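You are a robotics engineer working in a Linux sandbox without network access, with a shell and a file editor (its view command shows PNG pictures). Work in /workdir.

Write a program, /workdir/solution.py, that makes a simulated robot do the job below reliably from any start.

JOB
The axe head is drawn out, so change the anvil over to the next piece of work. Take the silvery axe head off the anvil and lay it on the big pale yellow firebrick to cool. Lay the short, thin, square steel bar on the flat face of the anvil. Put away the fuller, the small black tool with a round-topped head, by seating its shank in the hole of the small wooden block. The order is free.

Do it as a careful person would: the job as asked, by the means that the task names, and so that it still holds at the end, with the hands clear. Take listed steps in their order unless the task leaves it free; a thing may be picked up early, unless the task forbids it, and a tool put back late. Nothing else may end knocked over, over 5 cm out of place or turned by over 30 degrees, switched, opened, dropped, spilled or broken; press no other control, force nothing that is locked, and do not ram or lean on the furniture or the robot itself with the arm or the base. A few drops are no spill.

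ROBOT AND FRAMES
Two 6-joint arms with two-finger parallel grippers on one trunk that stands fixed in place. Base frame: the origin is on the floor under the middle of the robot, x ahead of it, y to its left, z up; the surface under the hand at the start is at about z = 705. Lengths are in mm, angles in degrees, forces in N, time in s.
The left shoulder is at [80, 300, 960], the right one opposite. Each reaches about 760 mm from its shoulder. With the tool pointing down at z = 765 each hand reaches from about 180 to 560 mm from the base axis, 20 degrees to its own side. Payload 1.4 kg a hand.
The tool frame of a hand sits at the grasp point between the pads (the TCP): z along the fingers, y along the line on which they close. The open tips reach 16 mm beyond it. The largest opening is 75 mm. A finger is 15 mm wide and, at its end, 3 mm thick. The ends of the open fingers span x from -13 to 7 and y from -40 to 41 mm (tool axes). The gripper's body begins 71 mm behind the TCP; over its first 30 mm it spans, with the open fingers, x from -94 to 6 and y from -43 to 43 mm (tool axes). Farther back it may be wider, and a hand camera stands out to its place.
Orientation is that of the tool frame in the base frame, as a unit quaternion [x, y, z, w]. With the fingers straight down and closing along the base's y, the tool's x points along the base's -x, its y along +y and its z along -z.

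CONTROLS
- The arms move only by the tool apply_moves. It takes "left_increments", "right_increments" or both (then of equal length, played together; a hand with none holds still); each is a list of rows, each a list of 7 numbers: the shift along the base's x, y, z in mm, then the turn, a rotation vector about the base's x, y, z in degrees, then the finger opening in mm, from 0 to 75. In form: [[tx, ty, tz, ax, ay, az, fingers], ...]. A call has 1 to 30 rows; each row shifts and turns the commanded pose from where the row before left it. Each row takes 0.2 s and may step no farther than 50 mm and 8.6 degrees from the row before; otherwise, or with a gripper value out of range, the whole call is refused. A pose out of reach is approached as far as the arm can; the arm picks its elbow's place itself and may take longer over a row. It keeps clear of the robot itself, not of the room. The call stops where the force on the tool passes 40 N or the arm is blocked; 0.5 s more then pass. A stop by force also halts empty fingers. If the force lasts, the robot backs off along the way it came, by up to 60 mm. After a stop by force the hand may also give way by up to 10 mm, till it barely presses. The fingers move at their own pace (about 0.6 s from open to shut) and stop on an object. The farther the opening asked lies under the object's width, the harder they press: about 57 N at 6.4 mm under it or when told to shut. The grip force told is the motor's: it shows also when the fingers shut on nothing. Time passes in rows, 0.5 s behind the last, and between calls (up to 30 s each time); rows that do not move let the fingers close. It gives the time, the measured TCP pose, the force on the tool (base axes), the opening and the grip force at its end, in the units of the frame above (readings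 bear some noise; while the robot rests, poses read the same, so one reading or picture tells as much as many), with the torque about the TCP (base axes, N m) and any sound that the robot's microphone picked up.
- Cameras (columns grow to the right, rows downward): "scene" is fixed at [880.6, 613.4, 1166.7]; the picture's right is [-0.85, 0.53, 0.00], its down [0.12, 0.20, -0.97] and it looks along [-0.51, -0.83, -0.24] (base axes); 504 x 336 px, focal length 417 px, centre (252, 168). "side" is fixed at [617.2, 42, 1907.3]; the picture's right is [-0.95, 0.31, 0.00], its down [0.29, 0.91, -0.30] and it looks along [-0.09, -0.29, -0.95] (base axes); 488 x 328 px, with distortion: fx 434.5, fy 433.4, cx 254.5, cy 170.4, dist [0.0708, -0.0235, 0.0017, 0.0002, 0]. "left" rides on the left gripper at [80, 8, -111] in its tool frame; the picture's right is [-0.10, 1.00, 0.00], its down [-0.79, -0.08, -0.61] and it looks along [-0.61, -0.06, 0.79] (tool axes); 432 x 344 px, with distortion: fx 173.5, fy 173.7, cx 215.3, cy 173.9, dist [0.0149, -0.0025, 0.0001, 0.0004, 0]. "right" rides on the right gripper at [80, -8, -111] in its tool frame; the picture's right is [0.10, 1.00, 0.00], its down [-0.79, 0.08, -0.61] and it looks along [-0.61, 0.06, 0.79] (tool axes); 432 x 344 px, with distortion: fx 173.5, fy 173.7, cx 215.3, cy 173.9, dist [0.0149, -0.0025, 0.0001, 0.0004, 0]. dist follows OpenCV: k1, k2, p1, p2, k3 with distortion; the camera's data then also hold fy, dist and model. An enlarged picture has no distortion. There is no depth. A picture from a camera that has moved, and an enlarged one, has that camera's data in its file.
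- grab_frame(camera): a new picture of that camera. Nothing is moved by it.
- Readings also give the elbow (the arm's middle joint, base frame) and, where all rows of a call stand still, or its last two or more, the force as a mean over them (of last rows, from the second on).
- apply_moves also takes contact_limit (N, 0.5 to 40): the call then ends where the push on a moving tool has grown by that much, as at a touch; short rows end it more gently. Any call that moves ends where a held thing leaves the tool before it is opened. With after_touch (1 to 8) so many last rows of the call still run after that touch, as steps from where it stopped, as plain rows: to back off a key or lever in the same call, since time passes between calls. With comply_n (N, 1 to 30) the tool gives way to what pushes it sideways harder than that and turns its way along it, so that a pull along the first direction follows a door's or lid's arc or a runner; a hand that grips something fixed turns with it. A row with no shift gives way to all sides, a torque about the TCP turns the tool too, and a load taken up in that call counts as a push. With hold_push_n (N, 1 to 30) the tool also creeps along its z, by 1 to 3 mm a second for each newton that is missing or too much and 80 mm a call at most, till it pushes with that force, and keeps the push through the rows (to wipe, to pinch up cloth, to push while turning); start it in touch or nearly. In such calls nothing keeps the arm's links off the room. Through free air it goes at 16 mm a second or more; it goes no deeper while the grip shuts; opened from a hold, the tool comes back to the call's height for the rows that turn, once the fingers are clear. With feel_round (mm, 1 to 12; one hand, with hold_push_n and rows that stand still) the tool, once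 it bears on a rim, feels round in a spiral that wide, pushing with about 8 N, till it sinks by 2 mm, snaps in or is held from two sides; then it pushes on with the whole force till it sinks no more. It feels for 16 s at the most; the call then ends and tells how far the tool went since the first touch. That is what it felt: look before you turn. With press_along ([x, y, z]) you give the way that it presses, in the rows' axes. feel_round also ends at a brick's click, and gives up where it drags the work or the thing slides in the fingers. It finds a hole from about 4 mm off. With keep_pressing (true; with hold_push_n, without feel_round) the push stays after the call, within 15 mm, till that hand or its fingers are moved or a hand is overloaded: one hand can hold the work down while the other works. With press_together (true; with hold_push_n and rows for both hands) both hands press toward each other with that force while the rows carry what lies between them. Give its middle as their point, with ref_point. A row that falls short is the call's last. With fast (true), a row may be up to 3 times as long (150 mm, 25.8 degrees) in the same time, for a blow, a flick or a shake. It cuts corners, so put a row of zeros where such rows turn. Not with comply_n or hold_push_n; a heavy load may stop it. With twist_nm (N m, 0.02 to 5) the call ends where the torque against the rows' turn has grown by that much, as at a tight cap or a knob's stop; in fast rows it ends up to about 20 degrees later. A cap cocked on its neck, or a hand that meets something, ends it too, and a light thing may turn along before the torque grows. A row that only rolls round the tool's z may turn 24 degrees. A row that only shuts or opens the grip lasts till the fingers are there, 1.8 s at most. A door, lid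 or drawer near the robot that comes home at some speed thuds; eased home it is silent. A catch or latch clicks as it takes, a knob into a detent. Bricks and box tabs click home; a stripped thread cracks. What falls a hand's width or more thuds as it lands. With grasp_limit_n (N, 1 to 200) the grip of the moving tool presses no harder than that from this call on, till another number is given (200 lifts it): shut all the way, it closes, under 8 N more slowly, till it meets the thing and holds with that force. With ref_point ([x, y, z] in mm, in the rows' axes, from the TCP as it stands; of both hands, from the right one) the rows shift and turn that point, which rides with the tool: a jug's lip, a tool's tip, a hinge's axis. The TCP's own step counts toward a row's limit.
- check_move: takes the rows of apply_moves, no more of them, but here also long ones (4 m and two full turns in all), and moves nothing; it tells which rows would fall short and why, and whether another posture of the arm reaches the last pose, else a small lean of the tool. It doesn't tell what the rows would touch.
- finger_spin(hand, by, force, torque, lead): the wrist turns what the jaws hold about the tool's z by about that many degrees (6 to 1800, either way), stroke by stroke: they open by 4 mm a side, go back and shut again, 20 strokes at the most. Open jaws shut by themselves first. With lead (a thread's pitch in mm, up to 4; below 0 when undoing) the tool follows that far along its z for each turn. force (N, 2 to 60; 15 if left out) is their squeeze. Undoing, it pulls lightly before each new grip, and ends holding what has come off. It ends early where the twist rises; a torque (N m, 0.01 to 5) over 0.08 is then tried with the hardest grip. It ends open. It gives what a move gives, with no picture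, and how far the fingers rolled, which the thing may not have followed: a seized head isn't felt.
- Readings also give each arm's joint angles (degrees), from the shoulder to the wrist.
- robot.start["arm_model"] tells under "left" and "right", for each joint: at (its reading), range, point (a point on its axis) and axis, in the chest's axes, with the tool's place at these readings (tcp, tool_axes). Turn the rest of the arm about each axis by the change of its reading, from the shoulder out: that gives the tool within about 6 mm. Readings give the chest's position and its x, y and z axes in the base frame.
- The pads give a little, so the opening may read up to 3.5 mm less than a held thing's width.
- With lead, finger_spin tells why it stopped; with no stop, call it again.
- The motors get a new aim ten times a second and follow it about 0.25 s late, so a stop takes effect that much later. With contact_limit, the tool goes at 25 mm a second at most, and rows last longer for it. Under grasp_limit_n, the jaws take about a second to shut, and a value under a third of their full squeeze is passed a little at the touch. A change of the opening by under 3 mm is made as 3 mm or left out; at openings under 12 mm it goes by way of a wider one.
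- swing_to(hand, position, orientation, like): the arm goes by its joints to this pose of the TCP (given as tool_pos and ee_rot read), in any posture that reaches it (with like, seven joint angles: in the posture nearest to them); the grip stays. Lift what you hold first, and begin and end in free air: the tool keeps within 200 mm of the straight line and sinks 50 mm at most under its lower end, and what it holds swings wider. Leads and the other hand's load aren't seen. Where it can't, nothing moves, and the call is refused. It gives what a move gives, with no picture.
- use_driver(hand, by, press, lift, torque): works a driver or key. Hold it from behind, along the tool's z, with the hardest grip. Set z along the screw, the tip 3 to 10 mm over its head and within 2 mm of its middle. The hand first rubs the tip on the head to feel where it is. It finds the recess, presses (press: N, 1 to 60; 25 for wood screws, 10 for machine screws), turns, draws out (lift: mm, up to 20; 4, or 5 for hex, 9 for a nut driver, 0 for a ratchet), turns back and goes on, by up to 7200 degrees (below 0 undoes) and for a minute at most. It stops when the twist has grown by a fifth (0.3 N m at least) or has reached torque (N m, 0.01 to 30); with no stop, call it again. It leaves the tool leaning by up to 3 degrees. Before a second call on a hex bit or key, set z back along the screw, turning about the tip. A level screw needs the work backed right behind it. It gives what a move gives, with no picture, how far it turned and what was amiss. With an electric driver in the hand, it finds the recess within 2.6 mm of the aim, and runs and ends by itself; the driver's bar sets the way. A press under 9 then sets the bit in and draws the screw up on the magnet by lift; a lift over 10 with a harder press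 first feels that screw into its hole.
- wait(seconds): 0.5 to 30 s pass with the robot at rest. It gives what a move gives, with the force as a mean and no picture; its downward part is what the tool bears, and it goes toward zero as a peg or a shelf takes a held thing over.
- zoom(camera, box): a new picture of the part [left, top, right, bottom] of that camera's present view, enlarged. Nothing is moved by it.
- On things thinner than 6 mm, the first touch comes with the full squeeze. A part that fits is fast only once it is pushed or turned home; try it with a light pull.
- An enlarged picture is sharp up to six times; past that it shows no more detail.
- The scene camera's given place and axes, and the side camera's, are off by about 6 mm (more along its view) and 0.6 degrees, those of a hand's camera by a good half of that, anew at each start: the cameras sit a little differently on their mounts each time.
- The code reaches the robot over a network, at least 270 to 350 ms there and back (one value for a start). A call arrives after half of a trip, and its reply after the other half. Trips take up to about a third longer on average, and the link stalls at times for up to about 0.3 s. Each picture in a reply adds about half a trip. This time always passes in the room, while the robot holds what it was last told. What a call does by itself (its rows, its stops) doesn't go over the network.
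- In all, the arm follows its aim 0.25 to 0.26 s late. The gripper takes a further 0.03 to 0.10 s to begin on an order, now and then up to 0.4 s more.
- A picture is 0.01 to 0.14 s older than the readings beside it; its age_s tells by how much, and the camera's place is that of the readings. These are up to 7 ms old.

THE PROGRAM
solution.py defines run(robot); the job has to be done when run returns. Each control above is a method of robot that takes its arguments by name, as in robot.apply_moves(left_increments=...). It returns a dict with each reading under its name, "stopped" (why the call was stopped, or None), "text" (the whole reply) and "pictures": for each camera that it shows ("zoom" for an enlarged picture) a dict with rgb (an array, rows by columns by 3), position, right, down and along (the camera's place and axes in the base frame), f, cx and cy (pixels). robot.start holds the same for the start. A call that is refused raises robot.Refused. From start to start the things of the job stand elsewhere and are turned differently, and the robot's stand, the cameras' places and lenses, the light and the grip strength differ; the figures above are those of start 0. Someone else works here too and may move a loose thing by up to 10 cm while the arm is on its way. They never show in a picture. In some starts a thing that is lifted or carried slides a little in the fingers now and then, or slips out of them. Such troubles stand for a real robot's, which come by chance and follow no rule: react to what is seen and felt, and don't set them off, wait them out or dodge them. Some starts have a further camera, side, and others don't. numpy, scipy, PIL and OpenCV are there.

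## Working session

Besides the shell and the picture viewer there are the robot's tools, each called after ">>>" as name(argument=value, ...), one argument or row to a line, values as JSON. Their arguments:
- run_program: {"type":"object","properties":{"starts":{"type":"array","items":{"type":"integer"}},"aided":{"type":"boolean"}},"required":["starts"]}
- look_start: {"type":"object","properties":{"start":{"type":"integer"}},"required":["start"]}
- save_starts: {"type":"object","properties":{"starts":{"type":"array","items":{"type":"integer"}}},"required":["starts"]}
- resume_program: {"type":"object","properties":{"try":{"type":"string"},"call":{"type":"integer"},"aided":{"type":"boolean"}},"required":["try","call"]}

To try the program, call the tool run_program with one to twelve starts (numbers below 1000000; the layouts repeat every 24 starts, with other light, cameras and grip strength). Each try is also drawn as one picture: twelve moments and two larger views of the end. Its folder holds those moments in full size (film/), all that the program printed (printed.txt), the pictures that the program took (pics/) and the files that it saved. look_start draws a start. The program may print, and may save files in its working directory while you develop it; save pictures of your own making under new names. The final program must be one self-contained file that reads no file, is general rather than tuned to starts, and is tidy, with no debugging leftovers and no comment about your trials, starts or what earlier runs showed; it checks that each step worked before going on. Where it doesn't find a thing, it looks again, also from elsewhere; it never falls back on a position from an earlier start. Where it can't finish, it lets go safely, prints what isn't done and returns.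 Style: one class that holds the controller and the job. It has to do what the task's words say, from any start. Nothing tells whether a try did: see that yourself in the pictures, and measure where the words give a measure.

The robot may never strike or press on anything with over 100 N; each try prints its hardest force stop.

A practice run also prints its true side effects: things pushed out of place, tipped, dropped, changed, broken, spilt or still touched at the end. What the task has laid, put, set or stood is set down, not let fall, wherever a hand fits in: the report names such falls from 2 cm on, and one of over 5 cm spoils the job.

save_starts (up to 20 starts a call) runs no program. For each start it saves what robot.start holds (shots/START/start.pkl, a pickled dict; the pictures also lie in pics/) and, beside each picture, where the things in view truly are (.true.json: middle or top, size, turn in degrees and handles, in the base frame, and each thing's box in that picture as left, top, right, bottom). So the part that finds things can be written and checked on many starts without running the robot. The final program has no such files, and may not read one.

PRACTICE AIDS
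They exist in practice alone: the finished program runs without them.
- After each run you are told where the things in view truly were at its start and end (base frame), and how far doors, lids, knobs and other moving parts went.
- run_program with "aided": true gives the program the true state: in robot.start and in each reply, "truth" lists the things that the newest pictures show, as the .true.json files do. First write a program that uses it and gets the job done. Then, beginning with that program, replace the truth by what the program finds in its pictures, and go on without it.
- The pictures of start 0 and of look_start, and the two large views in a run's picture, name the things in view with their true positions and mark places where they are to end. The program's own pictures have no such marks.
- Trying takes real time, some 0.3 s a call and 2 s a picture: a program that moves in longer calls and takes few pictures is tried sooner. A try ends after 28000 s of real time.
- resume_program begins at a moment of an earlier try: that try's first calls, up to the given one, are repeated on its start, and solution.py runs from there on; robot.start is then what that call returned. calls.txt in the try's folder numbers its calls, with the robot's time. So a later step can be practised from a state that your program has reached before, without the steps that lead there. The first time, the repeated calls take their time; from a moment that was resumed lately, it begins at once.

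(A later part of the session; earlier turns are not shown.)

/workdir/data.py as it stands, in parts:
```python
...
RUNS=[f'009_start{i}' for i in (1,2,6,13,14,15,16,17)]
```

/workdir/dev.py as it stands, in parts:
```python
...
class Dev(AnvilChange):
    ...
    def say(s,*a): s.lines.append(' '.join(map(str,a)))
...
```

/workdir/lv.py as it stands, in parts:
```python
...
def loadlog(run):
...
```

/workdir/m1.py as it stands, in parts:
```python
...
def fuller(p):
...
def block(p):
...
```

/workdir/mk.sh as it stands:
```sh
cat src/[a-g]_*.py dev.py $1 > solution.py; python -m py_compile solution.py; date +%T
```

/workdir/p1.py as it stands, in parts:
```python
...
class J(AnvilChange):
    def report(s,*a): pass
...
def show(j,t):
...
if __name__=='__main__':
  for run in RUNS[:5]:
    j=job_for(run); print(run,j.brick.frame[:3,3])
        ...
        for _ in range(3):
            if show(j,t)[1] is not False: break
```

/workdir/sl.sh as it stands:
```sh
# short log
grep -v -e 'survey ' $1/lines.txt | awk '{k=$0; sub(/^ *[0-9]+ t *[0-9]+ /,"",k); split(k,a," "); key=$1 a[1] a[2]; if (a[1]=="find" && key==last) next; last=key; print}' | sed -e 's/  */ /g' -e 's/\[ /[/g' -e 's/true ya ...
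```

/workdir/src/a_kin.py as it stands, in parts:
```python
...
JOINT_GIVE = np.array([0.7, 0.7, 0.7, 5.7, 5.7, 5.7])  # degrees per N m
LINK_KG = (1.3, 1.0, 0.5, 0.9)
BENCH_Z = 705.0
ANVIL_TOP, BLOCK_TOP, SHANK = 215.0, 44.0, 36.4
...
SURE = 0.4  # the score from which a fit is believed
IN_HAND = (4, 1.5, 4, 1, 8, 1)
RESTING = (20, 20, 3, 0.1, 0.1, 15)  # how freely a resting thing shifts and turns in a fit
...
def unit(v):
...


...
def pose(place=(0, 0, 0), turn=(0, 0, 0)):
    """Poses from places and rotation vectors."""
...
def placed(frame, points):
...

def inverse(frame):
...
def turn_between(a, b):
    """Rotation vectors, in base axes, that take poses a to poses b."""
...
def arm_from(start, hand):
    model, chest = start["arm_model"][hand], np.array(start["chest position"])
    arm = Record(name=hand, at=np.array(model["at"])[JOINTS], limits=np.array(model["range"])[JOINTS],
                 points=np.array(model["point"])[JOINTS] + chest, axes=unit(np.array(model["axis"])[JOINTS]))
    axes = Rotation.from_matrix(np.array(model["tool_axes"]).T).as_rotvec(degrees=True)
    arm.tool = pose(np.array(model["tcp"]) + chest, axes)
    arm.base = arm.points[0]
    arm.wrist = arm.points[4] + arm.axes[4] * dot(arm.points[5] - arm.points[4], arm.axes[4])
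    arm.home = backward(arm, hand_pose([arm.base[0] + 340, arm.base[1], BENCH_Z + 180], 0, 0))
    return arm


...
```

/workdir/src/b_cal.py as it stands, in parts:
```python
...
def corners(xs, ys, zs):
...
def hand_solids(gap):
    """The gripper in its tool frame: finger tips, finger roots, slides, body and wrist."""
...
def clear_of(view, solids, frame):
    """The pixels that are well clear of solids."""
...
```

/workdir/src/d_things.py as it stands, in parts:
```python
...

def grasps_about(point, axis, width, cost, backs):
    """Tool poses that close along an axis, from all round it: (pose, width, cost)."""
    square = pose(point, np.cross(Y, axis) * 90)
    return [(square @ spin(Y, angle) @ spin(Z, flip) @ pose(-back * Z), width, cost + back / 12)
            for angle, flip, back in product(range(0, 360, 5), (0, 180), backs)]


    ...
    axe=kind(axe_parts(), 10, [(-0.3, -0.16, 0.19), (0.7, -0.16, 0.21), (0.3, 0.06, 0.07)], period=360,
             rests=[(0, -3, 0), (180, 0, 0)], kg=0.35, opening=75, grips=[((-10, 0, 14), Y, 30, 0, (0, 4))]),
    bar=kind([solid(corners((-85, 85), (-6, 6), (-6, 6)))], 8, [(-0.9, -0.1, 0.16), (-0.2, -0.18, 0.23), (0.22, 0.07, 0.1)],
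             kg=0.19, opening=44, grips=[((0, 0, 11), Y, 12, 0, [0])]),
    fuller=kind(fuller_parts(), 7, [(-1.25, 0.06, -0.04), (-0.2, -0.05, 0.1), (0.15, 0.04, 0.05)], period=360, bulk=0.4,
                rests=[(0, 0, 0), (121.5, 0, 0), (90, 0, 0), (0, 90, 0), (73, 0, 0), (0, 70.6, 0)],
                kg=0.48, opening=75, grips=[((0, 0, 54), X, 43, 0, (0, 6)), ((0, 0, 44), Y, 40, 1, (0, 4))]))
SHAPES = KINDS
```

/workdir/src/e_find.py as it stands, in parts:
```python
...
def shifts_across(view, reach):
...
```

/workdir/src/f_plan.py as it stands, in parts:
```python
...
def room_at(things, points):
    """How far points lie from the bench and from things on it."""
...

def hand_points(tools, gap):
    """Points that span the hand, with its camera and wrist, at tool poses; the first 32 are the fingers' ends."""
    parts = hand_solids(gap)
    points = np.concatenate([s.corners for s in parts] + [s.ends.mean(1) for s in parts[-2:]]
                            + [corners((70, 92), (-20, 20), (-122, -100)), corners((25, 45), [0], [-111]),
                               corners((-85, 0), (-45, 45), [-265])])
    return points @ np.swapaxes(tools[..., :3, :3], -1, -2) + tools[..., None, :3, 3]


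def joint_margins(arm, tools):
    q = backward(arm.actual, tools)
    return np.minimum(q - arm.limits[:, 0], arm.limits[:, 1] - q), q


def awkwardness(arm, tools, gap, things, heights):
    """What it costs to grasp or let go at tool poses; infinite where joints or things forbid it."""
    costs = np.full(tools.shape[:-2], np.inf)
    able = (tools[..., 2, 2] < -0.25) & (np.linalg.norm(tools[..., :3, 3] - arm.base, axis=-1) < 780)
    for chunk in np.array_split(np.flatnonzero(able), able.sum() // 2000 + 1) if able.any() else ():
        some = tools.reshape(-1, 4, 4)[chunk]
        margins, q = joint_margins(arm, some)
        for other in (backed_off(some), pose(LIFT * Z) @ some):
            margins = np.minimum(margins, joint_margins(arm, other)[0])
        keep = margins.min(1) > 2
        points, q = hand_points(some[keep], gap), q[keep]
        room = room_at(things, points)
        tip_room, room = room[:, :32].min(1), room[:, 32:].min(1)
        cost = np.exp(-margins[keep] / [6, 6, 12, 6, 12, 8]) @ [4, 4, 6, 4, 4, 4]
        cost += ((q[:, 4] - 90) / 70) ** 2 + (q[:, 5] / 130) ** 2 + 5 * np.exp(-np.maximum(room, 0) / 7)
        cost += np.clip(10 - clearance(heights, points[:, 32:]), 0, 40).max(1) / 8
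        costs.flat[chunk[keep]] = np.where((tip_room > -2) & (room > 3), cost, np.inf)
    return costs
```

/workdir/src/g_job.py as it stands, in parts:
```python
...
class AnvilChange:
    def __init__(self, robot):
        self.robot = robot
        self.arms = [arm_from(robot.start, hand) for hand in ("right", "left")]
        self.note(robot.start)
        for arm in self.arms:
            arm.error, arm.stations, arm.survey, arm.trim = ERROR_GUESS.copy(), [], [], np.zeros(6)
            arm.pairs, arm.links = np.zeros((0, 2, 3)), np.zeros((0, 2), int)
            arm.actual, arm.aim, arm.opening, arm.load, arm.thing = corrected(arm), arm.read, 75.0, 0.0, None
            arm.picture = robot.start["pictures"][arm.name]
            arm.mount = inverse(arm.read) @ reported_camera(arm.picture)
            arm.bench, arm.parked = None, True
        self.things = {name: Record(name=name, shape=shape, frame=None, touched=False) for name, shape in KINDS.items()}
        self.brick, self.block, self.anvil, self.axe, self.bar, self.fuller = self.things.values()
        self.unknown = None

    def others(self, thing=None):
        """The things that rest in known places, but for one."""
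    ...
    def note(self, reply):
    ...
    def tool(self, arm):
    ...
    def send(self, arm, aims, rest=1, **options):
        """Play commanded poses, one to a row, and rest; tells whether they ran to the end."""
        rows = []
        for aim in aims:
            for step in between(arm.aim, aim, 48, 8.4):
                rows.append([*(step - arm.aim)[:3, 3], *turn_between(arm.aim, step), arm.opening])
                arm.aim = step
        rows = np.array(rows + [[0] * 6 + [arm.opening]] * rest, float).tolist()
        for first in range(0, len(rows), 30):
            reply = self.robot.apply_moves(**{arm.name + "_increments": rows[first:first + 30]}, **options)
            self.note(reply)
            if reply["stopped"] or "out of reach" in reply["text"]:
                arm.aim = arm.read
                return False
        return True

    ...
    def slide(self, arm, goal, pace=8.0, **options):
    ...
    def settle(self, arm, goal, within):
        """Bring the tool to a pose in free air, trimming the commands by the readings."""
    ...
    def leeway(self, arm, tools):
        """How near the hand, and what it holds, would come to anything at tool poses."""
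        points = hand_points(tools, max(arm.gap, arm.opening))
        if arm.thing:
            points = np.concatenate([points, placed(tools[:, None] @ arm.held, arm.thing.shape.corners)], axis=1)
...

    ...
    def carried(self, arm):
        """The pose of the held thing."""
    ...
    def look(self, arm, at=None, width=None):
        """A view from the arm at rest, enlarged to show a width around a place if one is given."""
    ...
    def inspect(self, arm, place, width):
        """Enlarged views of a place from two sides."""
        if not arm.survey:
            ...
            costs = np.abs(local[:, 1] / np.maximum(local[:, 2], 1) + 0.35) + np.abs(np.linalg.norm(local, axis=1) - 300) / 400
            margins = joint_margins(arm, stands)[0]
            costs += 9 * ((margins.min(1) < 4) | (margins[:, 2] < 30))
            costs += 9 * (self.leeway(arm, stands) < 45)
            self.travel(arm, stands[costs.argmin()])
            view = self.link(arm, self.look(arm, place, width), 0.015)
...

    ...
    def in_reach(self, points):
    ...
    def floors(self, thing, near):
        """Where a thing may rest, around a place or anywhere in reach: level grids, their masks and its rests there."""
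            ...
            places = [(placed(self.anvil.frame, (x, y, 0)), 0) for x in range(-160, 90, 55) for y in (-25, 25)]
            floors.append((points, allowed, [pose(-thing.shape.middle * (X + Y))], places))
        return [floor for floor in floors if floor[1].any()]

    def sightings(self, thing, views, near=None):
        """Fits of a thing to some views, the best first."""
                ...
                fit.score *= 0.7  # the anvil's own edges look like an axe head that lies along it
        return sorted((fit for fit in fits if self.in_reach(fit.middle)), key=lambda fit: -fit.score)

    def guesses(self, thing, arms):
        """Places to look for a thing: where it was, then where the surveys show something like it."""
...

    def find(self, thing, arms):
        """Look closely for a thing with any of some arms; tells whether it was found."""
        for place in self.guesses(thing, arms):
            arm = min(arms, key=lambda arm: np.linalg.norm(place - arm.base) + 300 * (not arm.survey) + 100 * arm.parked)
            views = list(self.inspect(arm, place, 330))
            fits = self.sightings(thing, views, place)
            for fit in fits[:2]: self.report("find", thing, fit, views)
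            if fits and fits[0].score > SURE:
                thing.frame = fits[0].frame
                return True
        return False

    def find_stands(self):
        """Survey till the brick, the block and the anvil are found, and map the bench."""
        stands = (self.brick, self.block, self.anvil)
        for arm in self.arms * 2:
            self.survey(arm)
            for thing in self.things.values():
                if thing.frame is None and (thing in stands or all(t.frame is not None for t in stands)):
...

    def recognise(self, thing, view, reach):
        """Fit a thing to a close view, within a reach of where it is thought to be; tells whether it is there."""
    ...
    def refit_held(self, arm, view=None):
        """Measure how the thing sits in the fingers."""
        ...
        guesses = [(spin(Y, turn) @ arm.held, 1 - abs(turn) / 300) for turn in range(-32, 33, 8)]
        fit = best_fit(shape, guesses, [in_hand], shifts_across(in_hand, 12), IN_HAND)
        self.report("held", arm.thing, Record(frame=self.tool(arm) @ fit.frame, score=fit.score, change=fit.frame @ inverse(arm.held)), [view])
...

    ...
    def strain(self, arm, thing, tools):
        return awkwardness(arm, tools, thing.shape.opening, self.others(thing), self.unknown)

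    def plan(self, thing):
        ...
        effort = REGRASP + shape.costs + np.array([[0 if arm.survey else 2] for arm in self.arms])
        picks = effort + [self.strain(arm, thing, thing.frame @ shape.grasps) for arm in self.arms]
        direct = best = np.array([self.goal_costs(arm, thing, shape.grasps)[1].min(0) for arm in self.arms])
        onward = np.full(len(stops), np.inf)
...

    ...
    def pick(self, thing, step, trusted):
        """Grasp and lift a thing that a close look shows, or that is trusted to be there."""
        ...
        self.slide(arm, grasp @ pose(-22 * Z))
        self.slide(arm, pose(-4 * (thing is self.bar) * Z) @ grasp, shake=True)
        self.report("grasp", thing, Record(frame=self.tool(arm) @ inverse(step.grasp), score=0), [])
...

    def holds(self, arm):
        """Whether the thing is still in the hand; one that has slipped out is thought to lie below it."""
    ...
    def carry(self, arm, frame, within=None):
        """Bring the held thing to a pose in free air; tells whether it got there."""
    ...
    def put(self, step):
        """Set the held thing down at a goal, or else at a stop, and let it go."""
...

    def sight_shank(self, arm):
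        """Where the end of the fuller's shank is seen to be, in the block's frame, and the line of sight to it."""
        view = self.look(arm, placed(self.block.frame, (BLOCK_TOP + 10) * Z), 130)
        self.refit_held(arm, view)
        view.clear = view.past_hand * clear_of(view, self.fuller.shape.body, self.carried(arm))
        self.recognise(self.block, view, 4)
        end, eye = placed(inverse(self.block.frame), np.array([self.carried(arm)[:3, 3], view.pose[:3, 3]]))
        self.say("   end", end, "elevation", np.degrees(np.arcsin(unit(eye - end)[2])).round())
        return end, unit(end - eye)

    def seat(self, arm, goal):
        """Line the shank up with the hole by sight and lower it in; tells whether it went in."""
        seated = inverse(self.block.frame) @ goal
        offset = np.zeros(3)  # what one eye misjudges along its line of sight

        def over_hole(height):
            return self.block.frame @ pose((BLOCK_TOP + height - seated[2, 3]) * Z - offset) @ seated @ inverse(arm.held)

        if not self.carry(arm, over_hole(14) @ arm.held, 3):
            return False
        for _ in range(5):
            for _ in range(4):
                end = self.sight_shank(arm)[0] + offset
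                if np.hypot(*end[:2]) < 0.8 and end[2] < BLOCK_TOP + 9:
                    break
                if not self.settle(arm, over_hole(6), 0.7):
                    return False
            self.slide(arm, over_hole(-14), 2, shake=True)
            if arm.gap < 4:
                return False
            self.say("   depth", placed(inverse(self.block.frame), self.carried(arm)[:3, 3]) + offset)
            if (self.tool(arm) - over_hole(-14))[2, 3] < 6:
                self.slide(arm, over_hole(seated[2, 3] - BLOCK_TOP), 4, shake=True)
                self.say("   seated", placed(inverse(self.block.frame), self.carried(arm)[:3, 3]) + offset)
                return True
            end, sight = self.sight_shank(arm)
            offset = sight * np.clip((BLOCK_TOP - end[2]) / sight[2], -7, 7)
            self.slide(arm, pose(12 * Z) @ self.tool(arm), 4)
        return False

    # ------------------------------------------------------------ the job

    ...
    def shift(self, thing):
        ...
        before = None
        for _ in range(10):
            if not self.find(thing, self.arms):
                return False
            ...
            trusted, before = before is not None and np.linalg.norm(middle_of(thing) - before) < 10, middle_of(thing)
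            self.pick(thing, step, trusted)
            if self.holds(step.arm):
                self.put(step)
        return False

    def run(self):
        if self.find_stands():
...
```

```bash
cd /workdir && cat > ed.py <<'E'
import sys
def sub(p,*pairs):
    p='src/'+p+'.py' if '.' not in p else p; s=open(p).read()
    for a,b in zip(pairs[::2],pairs[1::2]):
        if s.count(a)!=1: print('!! count',s.count(a),repr(a[:70])); continue
        s=s.replace(a,b)
    open(p,'w').write(s)
def cut(p,a,b,new):
    p='src/'+p+'.py'; s=open(p).read(); i=s.index(a); j=s.index(b,i) if b else len(s); open(p,'w').write(s[:i]+new+s[j:])
E
python - <<'E'
from ed import *
sub('a_kin',"    arm.base = arm.points[0]\n","    arm.limits[2, 0] = ELBOW_BENT\n    arm.base = arm.points[0]\n",
 "LINK_KG =","ELBOW_BENT = 31.0  # with a straighter elbow the force readings run wild\nLINK_KG =",
 "IN_HAND = (4, 1.5, 4, 1, 8, 1)","IN_HAND = (4, 1.5, 4, 3, 8, 3)")
sub('d_things','''def grasps_about(point, axis, width, cost, backs):
    """Tool poses that close along an axis, from all round it: (pose, width, cost)."""
    square = pose(point, np.cross(Y, axis) * 90)
''','''def grasps_about(point, yaw, width, cost, backs):
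    """Tool poses that close along the thing's y turned by a yaw, from all round that axis: (pose, width, cost)."""
    square = pose(point, yaw * Z)
''',"grips=[((-10, 0, 14), Y, 30, 0, (0, 4))]","grips=[((-10, -1, 14), 7, 30, 0, (0, 4))]","((0, 0, 11), Y, 12","((0, 0, 11), 0, 12",
 "((0, 0, 54), X, 43","((0, 0, 54), 90, 43","((0, 0, 44), Y, 40","((0, 0, 44), 0, 40")
cut('f_plan',"def hand_points","def joint_margins",'''def hand_points(tools, gap, shut):
    """Points that span the hand, with its camera and wrist, at tool poses; the first 48 are the fingers' ends."""
    parts = hand_solids(shut)[:2] + hand_solids(gap)
    points = np.concatenate([s.corners for s in parts] + [s.ends.mean(1) for s in parts[-2:]]
                            + [corners((70, 92), (-20, 20), (-122, -100)), corners((25, 45), [0], [-111]),
                               corners((-85, 0), (-45, 45), [-265])])
    return points @ np.swapaxes(tools[..., :3, :3], -1, -2) + tools[..., None, :3, 3]


''')
sub('f_plan',"def awkwardness(arm, tools, gap, things, heights):","def awkwardness(arm, tools, shape, things, heights):",
 "hand_points(some[keep], gap)","hand_points(some[keep], shape.opening, shape.widths.min())",
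 "room[:, :32].min(1), room[:, 32:].min(1)","room[:, :48].min(1), room[:, 48:].min(1)","points[:, 32:]","points[:, 48:]",
 "[6, 6, 12, 6, 12, 8]) @ [4, 4, 6, 4, 4, 4]","[6, 6, 5, 6, 12, 8]) @ [4, 4, 3, 4, 4, 4]")
sub('g_job',"frame=None, touched=False)","frame=None, touched=False, misses=[])",
 '''                arm.aim = arm.read
                return False''','''                arm.aim = arm.read
                self.note(self.robot.wait(seconds=1))
                return False''',
 "hand_points(tools, max(arm.gap, arm.opening))","hand_points(tools, max(arm.gap, arm.opening), arm.gap)",
 '''            margins = joint_margins(arm, stands)[0]
            costs += 9 * ((margins.min(1) < 4) | (margins[:, 2] < 30))
            costs += 9 * (self.leeway(arm, stands) < 45)
''','''            costs += 9 * (joint_margins(arm, stands)[0].min(1) < 4) + 9 * (self.leeway(arm, stands) < 45)
''',
 '''        return [floor for floor in floors if floor[1].any()]''','''        floors = [(points, allowed & (room_at(self.others(thing), points + 6 * Z) > 0), *more) for points, allowed, *more in floors]
        return [floor for floor in floors if floor[1].any()]''',
 "            floors.append((points, allowed, [pose(-thing","            floors.append((points + places[0][0][2] * Z, allowed, [pose(-thing",
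 '''        return sorted((fit for fit in fits if self.in_reach(fit.middle)), key=lambda fit: -fit.score)''',
 '''        fits = [fit for fit in fits if self.in_reach(fit.middle) and room_at(self.others(thing), fit.middle[None])[0] > -6]
        return sorted(fits, key=lambda fit: np.linalg.norm(fit.middle - views[0].pose[:3, 3]) / 5000 - fit.score)''',
 "thing.shape.opening, self.others(thing), self.unknown)","thing.shape, self.others(thing), self.unknown)",
 "shifts_across(in_hand, 12), IN_HAND)","shifts_across(in_hand, 12) * (X + Z), IN_HAND)",
 '''        picks = effort + [self.strain(arm, thing, thing.frame @ shape.grasps) for arm in self.arms]
''','''        tools = thing.frame @ shape.grasps
        picks = effort + [self.strain(arm, thing, tools) for arm in self.arms]
        for arm, missed in thing.misses:
            apart = np.linalg.norm(turn_between(missed, tools), axis=1) + np.linalg.norm((tools - missed)[:, :3, 3], axis=1) / 2
            picks[self.arms.index(arm)] += 3 * np.exp(-(apart / 20) ** 2)
''',"pose(-4 * (thing is self.bar) * Z)","pose(-6 * (thing is self.bar) * Z)")
cut('g_job',"    def find(self","    def find_stands",'''    def find(self, thing, arms):
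        """Look closely for a thing with any of some arms; tells whether it was found."""
        best = Record(score=0)
        for place in self.guesses(thing, arms):
            arm = min(arms, key=lambda arm: np.linalg.norm(place - arm.base) + 300 * (not arm.survey) + 100 * arm.parked)
            views = list(self.inspect(arm, place, 330))
            fits = self.sightings(thing, views, place)
            for fit in fits[:2]: self.report("find", thing, fit, views)
            best = max([best, *fits], key=lambda fit: fit.score)
            if best.score > SURE + 0.04:
                break
        if best.score < SURE - 0.04:
            return False
        sunk = -room_at(self.others(thing), placed(best.frame, thing.shape.corners)).min()
        thing.frame = pose(np.clip(sunk, 0, 10) * Z) @ best.frame
        return True

''')
cut('g_job',"    def sight_shank","    # ------------------------------------------------------------ the job",'''    def sight_shank(self, arm):
        """Where the end of the fuller's shank is seen to be, from the mouth of the block's hole."""
        view = self.look(arm, placed(self.block.frame, (BLOCK_TOP + 10) * Z), 130)
        self.refit_held(arm, view)
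        view.clear = view.past_hand * clear_of(view, self.fuller.shape.body, self.carried(arm))
        self.recognise(self.block, view, 4)
        return self.carried(arm)[:3, 3] - placed(self.block.frame, BLOCK_TOP * Z)

    def seat(self, arm, goal):
        """Line the shank up with the hole by sight and lower it in; tells whether it went in.

        Pressed on the rim, the shank slides outward from the shoulder, so it comes down a little short of the hole.
        """
        seated = inverse(self.block.frame) @ goal
        outward = unit((goal[:3, 3] - arm.base) * (X + Y))
        axes = np.array([outward, np.cross(Z, outward), Z])

        def tool_for(end):
            return pose(end @ axes + (BLOCK_TOP - seated[2, 3]) * Z) @ self.block.frame @ seated @ inverse(arm.held)

        if not self.carry(arm, tool_for([-4, 0, 13]) @ arm.held, 3):
            return False
        for aside in (0, 0, 1.6, -1.6, 3.2, -3.2):
            for _ in range(4):
                end = axes @ self.sight_shank(arm)
                self.say("   end", end)
                if (np.abs(end - [-4, aside, 5]) < [1.6, 0.8, 3.5]).all():
                    break
                if not self.settle(arm, tool_for([-4, aside, 6]), 0.8):
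                    return False
            if not self.slide(arm, tool_for([-2, aside, -14]), 1.5, shake=True):
                return False
            self.say("   depth", axes @ (self.tool(arm) - tool_for([0, 0, 0]))[:3, 3])
            if self.tool(arm)[2, 3] < tool_for([0, 0, -7])[2, 3]:
                self.slide(arm, tool_for([0, 0, seated[2, 3] - BLOCK_TOP]), 4, shake=True)
                self.say("   seated", axes @ (self.tool(arm) - tool_for([0, 0, 0]))[:3, 3])
                return True
            self.slide(arm, pose(12 * Z) @ self.tool(arm), 4)
        return False

''')
sub('g_job',"        for _ in range(10):\n            if not self.find","        for _ in range(16):\n            if not self.find",
'''            if self.holds(step.arm):
                self.put(step)
''','''            if self.holds(step.arm):
                self.put(step)
            else:
                thing.misses.append((step.arm, tool))
''',"            self.pick(thing, step, trusted)\n","            tool = thing.frame @ step.grasp\n            self.pick(thing, step, trusted)\n",
"picks[self.arms.index(arm)] +=","picks[int(arm is self.arms[1])] +=")
sub('p1.py',"if show(j,t)[1] is not False: break","if show(j,t)[1] in (None,True): break","RUNS[:5]","[RUNS[0],RUNS[1],RUNS[4]]")
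E
python p1.py; sh mk.sh
```

```text
009_start1 [ 495. -141.  705.]
axe right cost 5.8 w30 pick [ 710. -325.  934.] lean 60 head 18 q[ -7.  51.  60.  12.  69. -13.] -> GOAL [ 471. -150.  787.] lean 63 head 52 q[  9.  35. 135. -45.  52. -24.] tilt 3 0.5s
bar right cost 8.6 w12 pick [ 580. -453.  722.] lean 30 head -45 q[-14.  62.  72.  19. 105.  28.] -> GOAL [ 669. -332.  947.] lean 45 head -9 q[-2. 49. 51. 35. 95.  5.] tilt 15 0.9s
fuller right cost 7.6 w40 pick [534.  85. 752.] lean 45 head 0 q[ 45.  70.  55.  20. 120.  35.] -> GOAL [ 458. -387.  763.] lean 45 head -45 q[ -4.  32. 130. -19. 117.  31.] tilt 0 0.2s
009_start2 [ 495. -212.  705.]
axe right cost 6.4 w30 pick [ 707. -397.  936.] lean 60 head 18 q[-14.  54.  53.  17.  62. -18.] -> GOAL [ 477. -215.  789.] lean 63 head 52 q[ -3.  34. 133. -36.  44. -33.] tilt 3 0.5s
bar right cost 9.1 w12 pick [ 580. -523.  722.] lean 25 head -45 q[-22.  72.  52.  34. 100.  21.] -> stop [360.  28. 722.] lean 25 head 30 q[ 49.  47. 104.   6.  98.  17.] tilt 0 1.0s
bar right cost 4.8 w12 pick [360.  28. 722.] lean 45 head 30 q[ 52.  43. 124. -31. 105.  16.] -> GOAL [ 681. -401.  941.] lean 51 head 1 q[-11.  49.  56.  25.  81.  -8.] tilt 6 1.1s
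fuller right cost 6.0 w43 pick [537.  14. 759.] lean 35 head 90 q[ 28.  72.  44.  46.  60. -57.] -> GOAL [ 460. -460.  767.] lean 35 head -45 q[-18.  34. 117.  -4. 105.  22.] tilt 0 0.3s
009_start14 [ 530. -177.  705.]
axe right cost 6.6 w30 pick [ 746. -360.  934.] lean 70 head 18 q[-11.  58.  55.  -0.  63. -11.] -> GOAL [ 506. -186.  787.] lean 73 head 52 q[ -0.  44. 130. -58.  41. -21.] tilt 3 0.5s
bar right cost 10.8 w12 pick [ 615. -488.  722.] lean 30 head -45 q[-17.  74.  49.  31. 104.  25.] -> stop [392.  84. 722.] lean 30 head 30 q[ 51.  55.  89.   9. 100.  18.] tilt 0 0.9s
bar right cost 5.9 w12 pick [392.  84. 722.] lean 50 head 30 q[ 54.  51. 110. -29. 108.  16.] -> GOAL [ 716. -366.  941.] lean 56 head 1 q[-7. 54. 50. 20. 83. -5.] tilt 6 0.9s
fuller right cost 7.5 w40 pick [570.  49. 752.] lean 45 head 0 q[ 39.  70.  55.  18. 117.  30.] -> GOAL [ 493. -422.  763.] lean 45 head -45 q[ -9.  37. 120. -16. 114.  27.] tilt 0 0.2s
01:52:39
```

>>> run_program(
  starts=[14,1,2],
  aided=true,
)

```text
start 14: the program ran to its end; ended at 528 s after 149 calls; force stops 0; side effects: none; picture: runs/013_start14/film.png
truly, at the start (base frame, mm): axe head forging middle [748.0, -370.0, 926.0], turned -169.0 degrees; yellow firebrick middle [530.0, -177.0, 737.0], turned -135.0 degrees; short square bar middle [615.0, -488.0, 711.0], turned -45.0 degrees; anvil face top [717.0, -366.0, 920.0], turned -79.0 degrees; bottom fuller middle [573.0, 49.0, 740.0], turned -90.0 degrees; hole in the wooden block top [495.0, -424.0, 714.0], turned -135.0 degrees; lid middle [421.0, -506.0, 781.0], turned -135.0 degrees; borax tub middle [421.0, -506.0, 744.0], turned -135.0 degrees; cross-pein hammer middle [700.0, 361.0, 721.0], turned -135.0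 degrees; ball-pein hammer middle [189.0, -150.0, 717.0], turned -135.0 degrees; oil tin lid middle [513.0, -633.0, 910.0], turned -135.0 degrees; quench oil tin middle [513.0, -633.0, 800.0], turned -135.0 degrees; forge door middle [202.0, -696.0, 887.0], turned to 0.0 degrees (shut 0.0, open 100.0)
truly, at the end (base frame, mm): axe head forging middle [525.0, -190.0, 781.0], turned -133.0 degrees; yellow firebrick middle [530.0, -177.0, 737.0], turned -135.0 degrees; short square bar middle [716.0, -370.0, 926.0], turned -7.0 degrees; anvil face top [717.0, -366.0, 920.0], turned -79.0 degrees; bottom fuller middle [496.0, -425.0, 749.0], turned -134.0 degrees; hole in the wooden block top [495.0, -424.0, 714.0], turned -135.0 degrees; cross-pein hammer middle [700.0, 361.0, 721.0], turned -135.0 degrees; lid middle [421.0, -506.0, 781.0], turned -135.0 degrees; oil tin lid middle [513.0, -633.0, 910.0], turned -135.0 degrees; borax tub middle [421.0, -506.0, 744.0], turned -135.0 degrees; forge door middle [202.0, -696.0, 887.0], turned to 0.0 degrees (shut 0.0, open 100.0); quench oil tin middle [513.0, -633.0, 800.0], turned -135.0 degrees; ball-pein hammer middle [189.0, -150.0, 717.0], turned -135.0 degrees
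truly, parts that move: forge door turns from 0 (shut) to 100 (open) degrees: 0 at the start, 0 to 0 on the way, 0 at the end; calliper leg turns from 0 (shut) to 60 (open) degrees: 0 at the start, 0 to 0 on the way, 0 at the end
axe True
bar True
fuller True
calls 149 stops 0 cpu 50

start 1: the program ran to its end; ended at 3672 s after 948 calls; force stops 0; side effects: none; picture: runs/013_start1/film.png
truly, at the start (base frame, mm): axe head forging middle [712.0, -335.0, 926.0], turned -169.0 degrees; yellow firebrick middle [495.0, -141.0, 737.0], turned -135.0 degrees; short square bar middle [580.0, -453.0, 711.0], turned -45.0 degrees; anvil face top [682.0, -331.0, 920.0], turned -79.0 degrees; bottom fuller middle [537.0, 85.0, 740.0], turned -90.0 degrees; hole in the wooden block top [460.0, -389.0, 714.0], turned -135.0 degrees; lid middle [385.0, -470.0, 781.0], turned -135.0 degrees; borax tub middle [385.0, -470.0, 744.0], turned -135.0 degrees; cross-pein hammer middle [665.0, 396.0, 721.0], turned -135.0 degrees; oil tin lid middle [477.0, -598.0, 910.0], turned -135.0 degrees; quench oil tin middle [477.0, -598.0, 800.0], turned -135.0 degrees; ball-pein hammer middle [154.0, -115.0, 717.0], turned -135.0 degrees; forge door middle [166.0, -661.0, 887.0], turned to 0.0 degrees (shut 0.0, open 100.0)
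truly, at the end (base frame, mm): axe head forging middle [481.0, -158.0, 781.0], turned -137.0 degrees; yellow firebrick middle [495.0, -141.0, 737.0], turned -135.0 degrees; short square bar middle [685.0, -331.0, 926.0], turned 1.0 degrees; anvil face top [682.0, -331.0, 920.0], turned -79.0 degrees; bottom fuller middle [359.0, -41.0, 740.0], turned -179.0 degrees; hole in the wooden block top [460.0, -389.0, 714.0], turned -135.0 degrees; ball-pein hammer middle [154.0, -115.0, 717.0], turned -135.0 degrees; cross-pein hammer middle [665.0, 396.0, 721.0], turned -135.0 degrees; lid middle [385.0, -470.0, 781.0], turned -135.0 degrees; borax tub middle [385.0, -470.0, 744.0], turned -135.0 degrees
truly, parts that move: forge door turns from 0 (shut) to 100 (open) degrees: 0 at the start, 0 to 0 on the way, 0 at the end; calliper leg turns from 0 (shut) to 60 (open) degrees: 0 at the start, 0 to 0 on the way, 0 at the end; vice jaw slides from 0 (shut) to 80 (open) mm: 0 at the start, 0 to 0 on the way, 0 at the end
axe True
bar True
fuller False
calls 948 stops 67 cpu 474

start 2: the program ran to its end; ended at 544 s after 150 calls; force stops 0; side effects: none; picture: runs/013_start2/film.png
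truly, at the start (base frame, mm): axe head forging middle [712.0, -406.0, 926.0], turned -169.0 degrees; yellow firebrick middle [495.0, -212.0, 737.0], turned -135.0 degrees; short square bar middle [580.0, -523.0, 711.0], turned -45.0 degrees; anvil face top [682.0, -401.0, 920.0], turned -79.0 degrees; bottom fuller middle [537.0, 14.0, 740.0], turned -90.0 degrees; hole in the wooden block top [460.0, -460.0, 714.0], turned -135.0 degrees; forge door middle [166.0, -732.0, 887.0], turned to 0.0 degrees (shut 0.0, open 100.0); lid middle [385.0, -541.0, 781.0], turned -135.0 degrees; cross-pein hammer middle [665.0, 326.0, 721.0], turned -135.0 degrees; borax tub middle [385.0, -541.0, 744.0], turned -135.0 degrees; beeswax tin middle [-99.0, -495.0, 716.0], turned -135.0 degrees; ball-pein hammer middle [154.0, -186.0, 717.0], turned -135.0 degrees; oil tin lid middle [477.0, -668.0, 910.0], turned -135.0 degrees; quench oil tin middle [477.0, -668.0, 800.0], turned -135.0 degrees; wax brush middle [-172.0, -557.0, 711.0], turned -50.0 degrees
truly, at the end (base frame, mm): axe head forging middle [490.0, -223.0, 781.0], turned -134.0 degrees; yellow firebrick middle [495.0, -212.0, 737.0], turned -135.0 degrees; short square bar middle [681.0, -409.0, 926.0], turned -7.0 degrees; anvil face top [682.0, -401.0, 920.0], turned -79.0 degrees; bottom fuller middle [461.0, -461.0, 749.0], turned 135.0 degrees; hole in the wooden block top [460.0, -460.0, 714.0], turned -135.0 degrees; cross-pein hammer middle [665.0, 326.0, 721.0], turned -135.0 degrees; lid middle [385.0, -541.0, 781.0], turned -135.0 degrees; oil tin lid middle [477.0, -668.0, 910.0], turned -135.0 degrees; borax tub middle [385.0, -541.0, 744.0], turned -135.0 degrees; quench oil tin middle [477.0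, -668.0, 800.0], turned -135.0 degrees; forge door middle [166.0, -732.0, 887.0], turned to 0.0 degrees (shut 0.0, open 100.0)
truly, parts that move: forge door turns from 0 (shut) to 100 (open) degrees: 0 at the start, 0 to 0 on the way, 0 at the end; calliper leg turns from 0 (shut) to 60 (open) degrees: 0 at the start, 0 to 0 on the way, 0 at the end
axe True
bar True
fuller True
calls 150 stops 0 cpu 50
```

```bash
cd /workdir && sh sl.sh runs/013_start1 130 | grep -n "" | sed -n '22,66p' | cut -d: -f2-; python - <<'E'
exec(open('lv.py').read().split("if __name__")[0])
log,d=loadlog('013_start1')
k=0
for i,(n,kk,r) in enumerate(d['calls']):
    if 'out of reach' in r.get('text','') or r.get('stopped'):
        k+=1
        if k in (1,2,3,10): print(i+1,r['right_tool_pos'],r['right_joint angles'],[l for l in r['text'].split('\n') if 'reach' in l or 'stopped' in l])
E
```

```text
 68 t 233 held bar [597.1 -354.3 915.7] y 177 t 4 s 0.18 err [0.1 -1.3 -4.3] T -8 t 61 ch [4.8 -1.3 -0.9] [1.3 -6.7 0.3]
 68 t 233 goal bar [678.3 -330.9 933.2] y -179 t 12 s 2.33
 70 t 239 held bar [621.7 -335.8 913.4] y -178 t 18 s 0.19 err [20.7 1.2 9.4] T -1 t 64 ch [-10.4 -0.6 -6.8] [-0.6 -27.6 -1.6]
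 70 t 239 goal bar [678.3 -330.9 933.2] y -179 t 12 s 2.33
 STOP 71 'stopped in row 30 (right hand): the arm was blocked; the commanded pose is now the measure'
 73 t 249 held bar [610.2 -337.2 917.4] y -178 t 16 s 0.20 err [15.2 -1.2 7.4] T -2 t 62 ch [-9.7 -1. -7.2] [-0.6 -24.8 -0.9]
 73 t 249 goal bar [678.3 -330.9 933.2] y -179 t 12 s 2.34
 75 t 255 held bar [610.1 -331. 900.3] y -178 t 22 s 0.21 err [10.1 0. -6.7] T 0 t 64 ch [5.6 -0.9 5.2] [-0.7 -31.6 -1. ]
 75 t 255 goal bar [678.3 -330.9 933.2] y -179 t 12 s 2.33
 STOP 76 'stopped in row 29 (right hand): the arm was blocked; the commanded pose is now the measure'
 78 t 264 held bar [611.3 -333.5 914. ] y -178 t 18 s 0.18 err [17.3 -0.5 8. ] T -1 t 63 ch [-11. -0.5 -7. ] [-0.6 -27. -1.5]
 78 t 264 goal bar [678.3 -330.9 933.2] y -179 t 12 s 2.34
 80 t 271 held bar [609.8 -331.2 895.1] y -179 t 23 s 0.20 err [9.8 -0.2 -6.9] T 1 t 64 ch [7.2 -1. 4.9] [-0.4 -33.3 0.2]
 80 t 271 goal bar [678.3 -330.9 933.2] y -179 t 12 s 2.33
 STOP 81 'stopped in row 30 (right hand): the arm was blocked; the commanded pose is now the measure'
 83 t 281 held bar [610.8 -335.7 906.6] y -176 t 23 s 0.19 err [15.8 0.3 1.6] T -2 t 63 ch [-6.8 -0.6 -2.4] [-0.9 -32.5 -2.4]
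 83 t 281 goal bar [352. 116. 711.] y -150 t 0 s 51.73
 87 t 299 held bar [371.9 119.4 816.9] y -149 t 25 s 0.08 err [2.9 0.4 -1.1] T 30 t 48 ch [4.6 -0.9 -2.8] [-0.5 -19.6 -0.2]
 87 t 299 goal bar [352. 116. 711.] y -150 t 0 s 50.21
 lag 8 [13.2 32.6 21.2]
 95 t 339 laid bar [368.9 161.8 720.9] y -149 t 12 s 0.00 gaps [11.5, 74.9]
102 t 357 find bar [372.3 169.8 705.2] y 33 t 0 s 0.45 err [0.3 4.8 -5.8] T 34 t 0
102 t 357 plan right bar [372.3 169.8 722. ] y -147 t 135 s 4.43
108 t 387 rec bar [374.2 167. 710.7] y 33 t 0 s 0.65 err [2.2 2. -0.3] T 34 t 0
111 t 400 grasp bar [380.2 179.5 713.2] y 33 t 4 s 0.00 gaps [44.5, 74.9]
115 t 408 held bar [381.4 197.8 752.5] y 33 t 6 s 0.29 err [0.4 2.8 -1.5] T 33 t 8 ch [2.8 0.1 1.8] [-0.1 6.2 0.4]
115 t 408 goal bar [678.3 -330.9 927.1] y 11 t 3 s 2.08
119 t 424 held bar [655.5 -297.5 945. ] y 12 t 9 s 0.27 err [7.5 -4.5 8. ] T 13 t 13 ch [-6.4 -0.5 -8.6] [0.5 -2.1 0.4]
119 t 424 goal bar [678.3 -330.9 927.1] y 1 t 3 s 0.50
 lag 8 [6.1 0.1 7.2]
127 t 468 laid bar [689. -331.3 925.2] y 1 t 6 s 0.00 gaps [11.2, 74.9]
134 t 484 find bar [688.8 -332. 924.2] y 1 t 0 s 0.66 err [3.8 -1. -1.8] T 1 t 0
138 t 493 find fuller [533.8 84.1 741.4] y 0 t 0 s 0.60 err [-3.2 -0.9 1.4] T -90 t 0
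138 t 493 plan right fuller [533.8 103. 737.5] y -90 t 140 s 7.20
142 t 516 rec fuller [537.4 85.6 742.1] y -0 t 0 s 0.53 err [0.4 0.6 2.1] T -90 t 0
144 t 528 grasp fuller [539.9 89.9 748.7] y -0 t 1 s 0.00 gaps [74.9, 74.9]
148 t 536 held fuller [530.4 84.7 761.1] y -1 t 4 s 0.68 err [5.4 2.7 4.1] T -90 t 3 ch [-1.7 0.2 1.1] [-0.6 0.7 1.2]
148 t 536 goal fuller [457. -390.3 748.8] y -135 t 0 s 3.25
152 t 555 rec block [458.6 -393.3 727.9] y -135 t 0 s 0.64
153 t 555 held fuller [464.1 -389.4 848. ] y -134 t 6 s 0.60 err [3.1 -6.4 1. ] T 137 t 6 ch [-1.7 0. 4.9] [-0.3 1.2 -0.2]
153 t 555 goal fuller [458.6 -393.3 748.9] y -135 t 0 s 0.73
159 t 582 held fuller [454.1 -390.5 800.9] y -134 t 2 s 0.65 err [0.1 -3.5 2.9] T 136 t 2 ch [1.8 -0.5 -3.7] [-0.5 -1. -0.3]
159 t 582 rec block [459.2 -392.6 728.5] y -135 t 0 s 0.62
 end [-4.6 0.6 15. ]
164 t 602 held fuller [456.7 -392.2 794.3] y -135 t 0 s 0.51 err [-0.3 -2.2 3.3] T 135 t 1 ch [0.5 -0.3 -0.7] [-0. 0.3 -0.2]
66 [594.6, -353.6, 932.4] [-4.3, 49.7, 0.0, 45.9, 58.4, 92.6, -8.5] ['stopped in row 30 (right hand): the arm was blocked; the commanded pose is now the measured one']
71 [594.9, -336.9, 922.1] [-3.5, 50.9, 0.0, 45.6, 58.8, 89.4, -8.3] ['stopped in row 30 (right hand): the arm was blocked; the commanded pose is now the measured one']
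76 [587.9, -333.5, 916.7] [-3.2, 50.9, 0.0, 46.4, 59.8, 89.3, -8.2] ['stopped in row 29 (right hand): the arm was blocked; the commanded pose is now the measured one']
765 [323.5, -26.6, 847.3] [56.0, 11.5, 0.0, 134.7, -4.0, 122.9, 42.0] ["right hand out of reach, approached as far as the arm can: row 1 (row 1: the arm would meet the robot's body; short by 21.0 mm and 4.0 degrees)"]
```

```bash
cd /workdir && sh sl.sh runs/013_start1 130 > /tmp/l.txt; sed -n '12,21p' /tmp/l.txt; echo ...; grep -A14 '^164' /tmp/l.txt | grep -v -e held -e rec; echo ...; grep -e plan -e laid -e depth /tmp/l.txt | tail -n +7 | head -50 | cut -c1-90
```

```text
 48 t 162 find axe [476.8 -159.3 780.6] y 43 t 5 s 0.67 err [-4.2 -1.3 -0.4] T -137 t 4
 52 t 175 find bar [578.2 -454.9 709.7] y 135 t 0 s 0.51 err [-1.8 -1.9 -1.3] T -45 t 0
 52 t 175 plan right bar [578.2 -454.9 722. ] y 135 t 150 s 7.32
 56 t 191 rec bar [577.5 -453.1 702.2] y 135 t 0 s 0.44 err [-2.5 -0.1 -8.8] T -45 t 0
 58 t 204 grasp bar [583.1 -453.8 711.4] y 135 t 1 s 0.00 gaps [43.5, 74.9]
 62 t 212 held bar [580.1 -458.6 737.1] y 135 t 1 s 0.50 err [2.1 -6.6 1.1] T -45 t 1 ch [-9.1 -0.2 -2.2] [-0.7 1.7 0.9]
 62 t 212 goal bar [678.3 -330.9 933.2] y 171 t 12 s 2.59
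 65 t 223 held bar [576.1 -368.6 911.7] y 164 t 17 s 0.50 err [7.1 3.4 1.7] T -17 t 18 ch [0.7 0.3 -2.7] [-0.1 -0.5 0.3]
 65 t 223 goal bar [678.3 -330.9 933.2] y -179 t 12 s 2.54
 STOP 66 'stopped in row 30 (right hand): the arm was blocked; the commanded pose is now the measure'
...
 end [-2.2 -0.7 8.3]
 end [1.2 0.3 7.9]
 end [-0.1 1.2 7.1]
 depth [9.9 -0.9 0.5]
 end [16.1 -1.1 7.8]
 end [0.9 -0.4 7.3]
...
138 t 493 plan right fuller [533.8 103. 737.5] y -90 t 140 s 7.20
 depth [9.9 -0.9 0.5]
 depth [10.6 -1.2 0.6]
 depth [10.7 1. 1. ]
 depth [12.7 -2.4 0.8]
 depth [10.8 3.2 0.7]
 depth [11.7 -3.2 1.4]
 depth [11.8 -0.4 1.3]
 depth [10.7 -0.5 0.6]
 depth [11.7 1.9 0.9]
 depth [12.4 -1.5 0.4]
 depth [11.4 4.2 0.9]
 depth [12. -4.4 1.5]
 depth [11.8 -0.8 1.4]
 depth [12.1 -0.7 1. ]
 depth [11.1 2.3 0.4]
 depth [11.8 -1.6 1.1]
 depth [11.1 3.8 1.1]
 depth [11.1 -3.5 1.5]
 depth [10.4 -0.1 0.1]
 depth [12.2 0.5 1.2]
 depth [11. 1.7 1. ]
 depth [11.7 -1. 0.4]
 depth [9.1 2.1 -0.8]
 depth [11.3 -3.3 1.4]
749 t3018 laid fuller [357.2 -43.3 743.1] y -89 t 5 s 0.00 gaps [43.8, 74.9]
759 t3035 plan right fuller [371.8 -39.5 728.1] y -179 t 160 s 4.21
767 t3064 plan right fuller [359.4 -39.7 726.2] y -179 t 180 s 6.00
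775 t3093 plan right fuller [359.4 -31.7 721.1] y -89 t 165 s 6.13
783 t3118 plan right fuller [384.7 -39.7 736.4] y -179 t 135 s 6.13
791 t3145 plan right fuller [359.5 -43.2 716.4] y -89 t 175 s 8.05
799 t3171 plan right fuller [374.1 -40. 736.2] y -179 t 150 s 8.36
807 t3198 plan right fuller [359. -22.4 721. ] y -89 t 150 s 8.42
815 t3225 plan right fuller [353.3 -40.3 726.8] y -179 t 170 s 8.83
823 t3252 plan right fuller [388.6 -39.4 741.2] y -179 t 125 s 9.71
831 t3280 plan right fuller [364.5 -40.2 732.8] y -180 t 170 s 10.64
839 t3310 plan right fuller [359.6 -45.6 720.7] y -89 t 170 s 10.94
847 t3340 plan right fuller [359.2 -22.5 720.9] y -89 t 150 s 11.44
855 t3371 plan left fuller [368.6 -40. 727.4] y -179 t 165 s 12.57
906 t3521 plan left fuller [359.6 -52.3 718.2] y 91 t 160 s 11.26
943 t3638 plan left fuller [386.9 -40. 738.5] y -179 t 130 s 11.32
```

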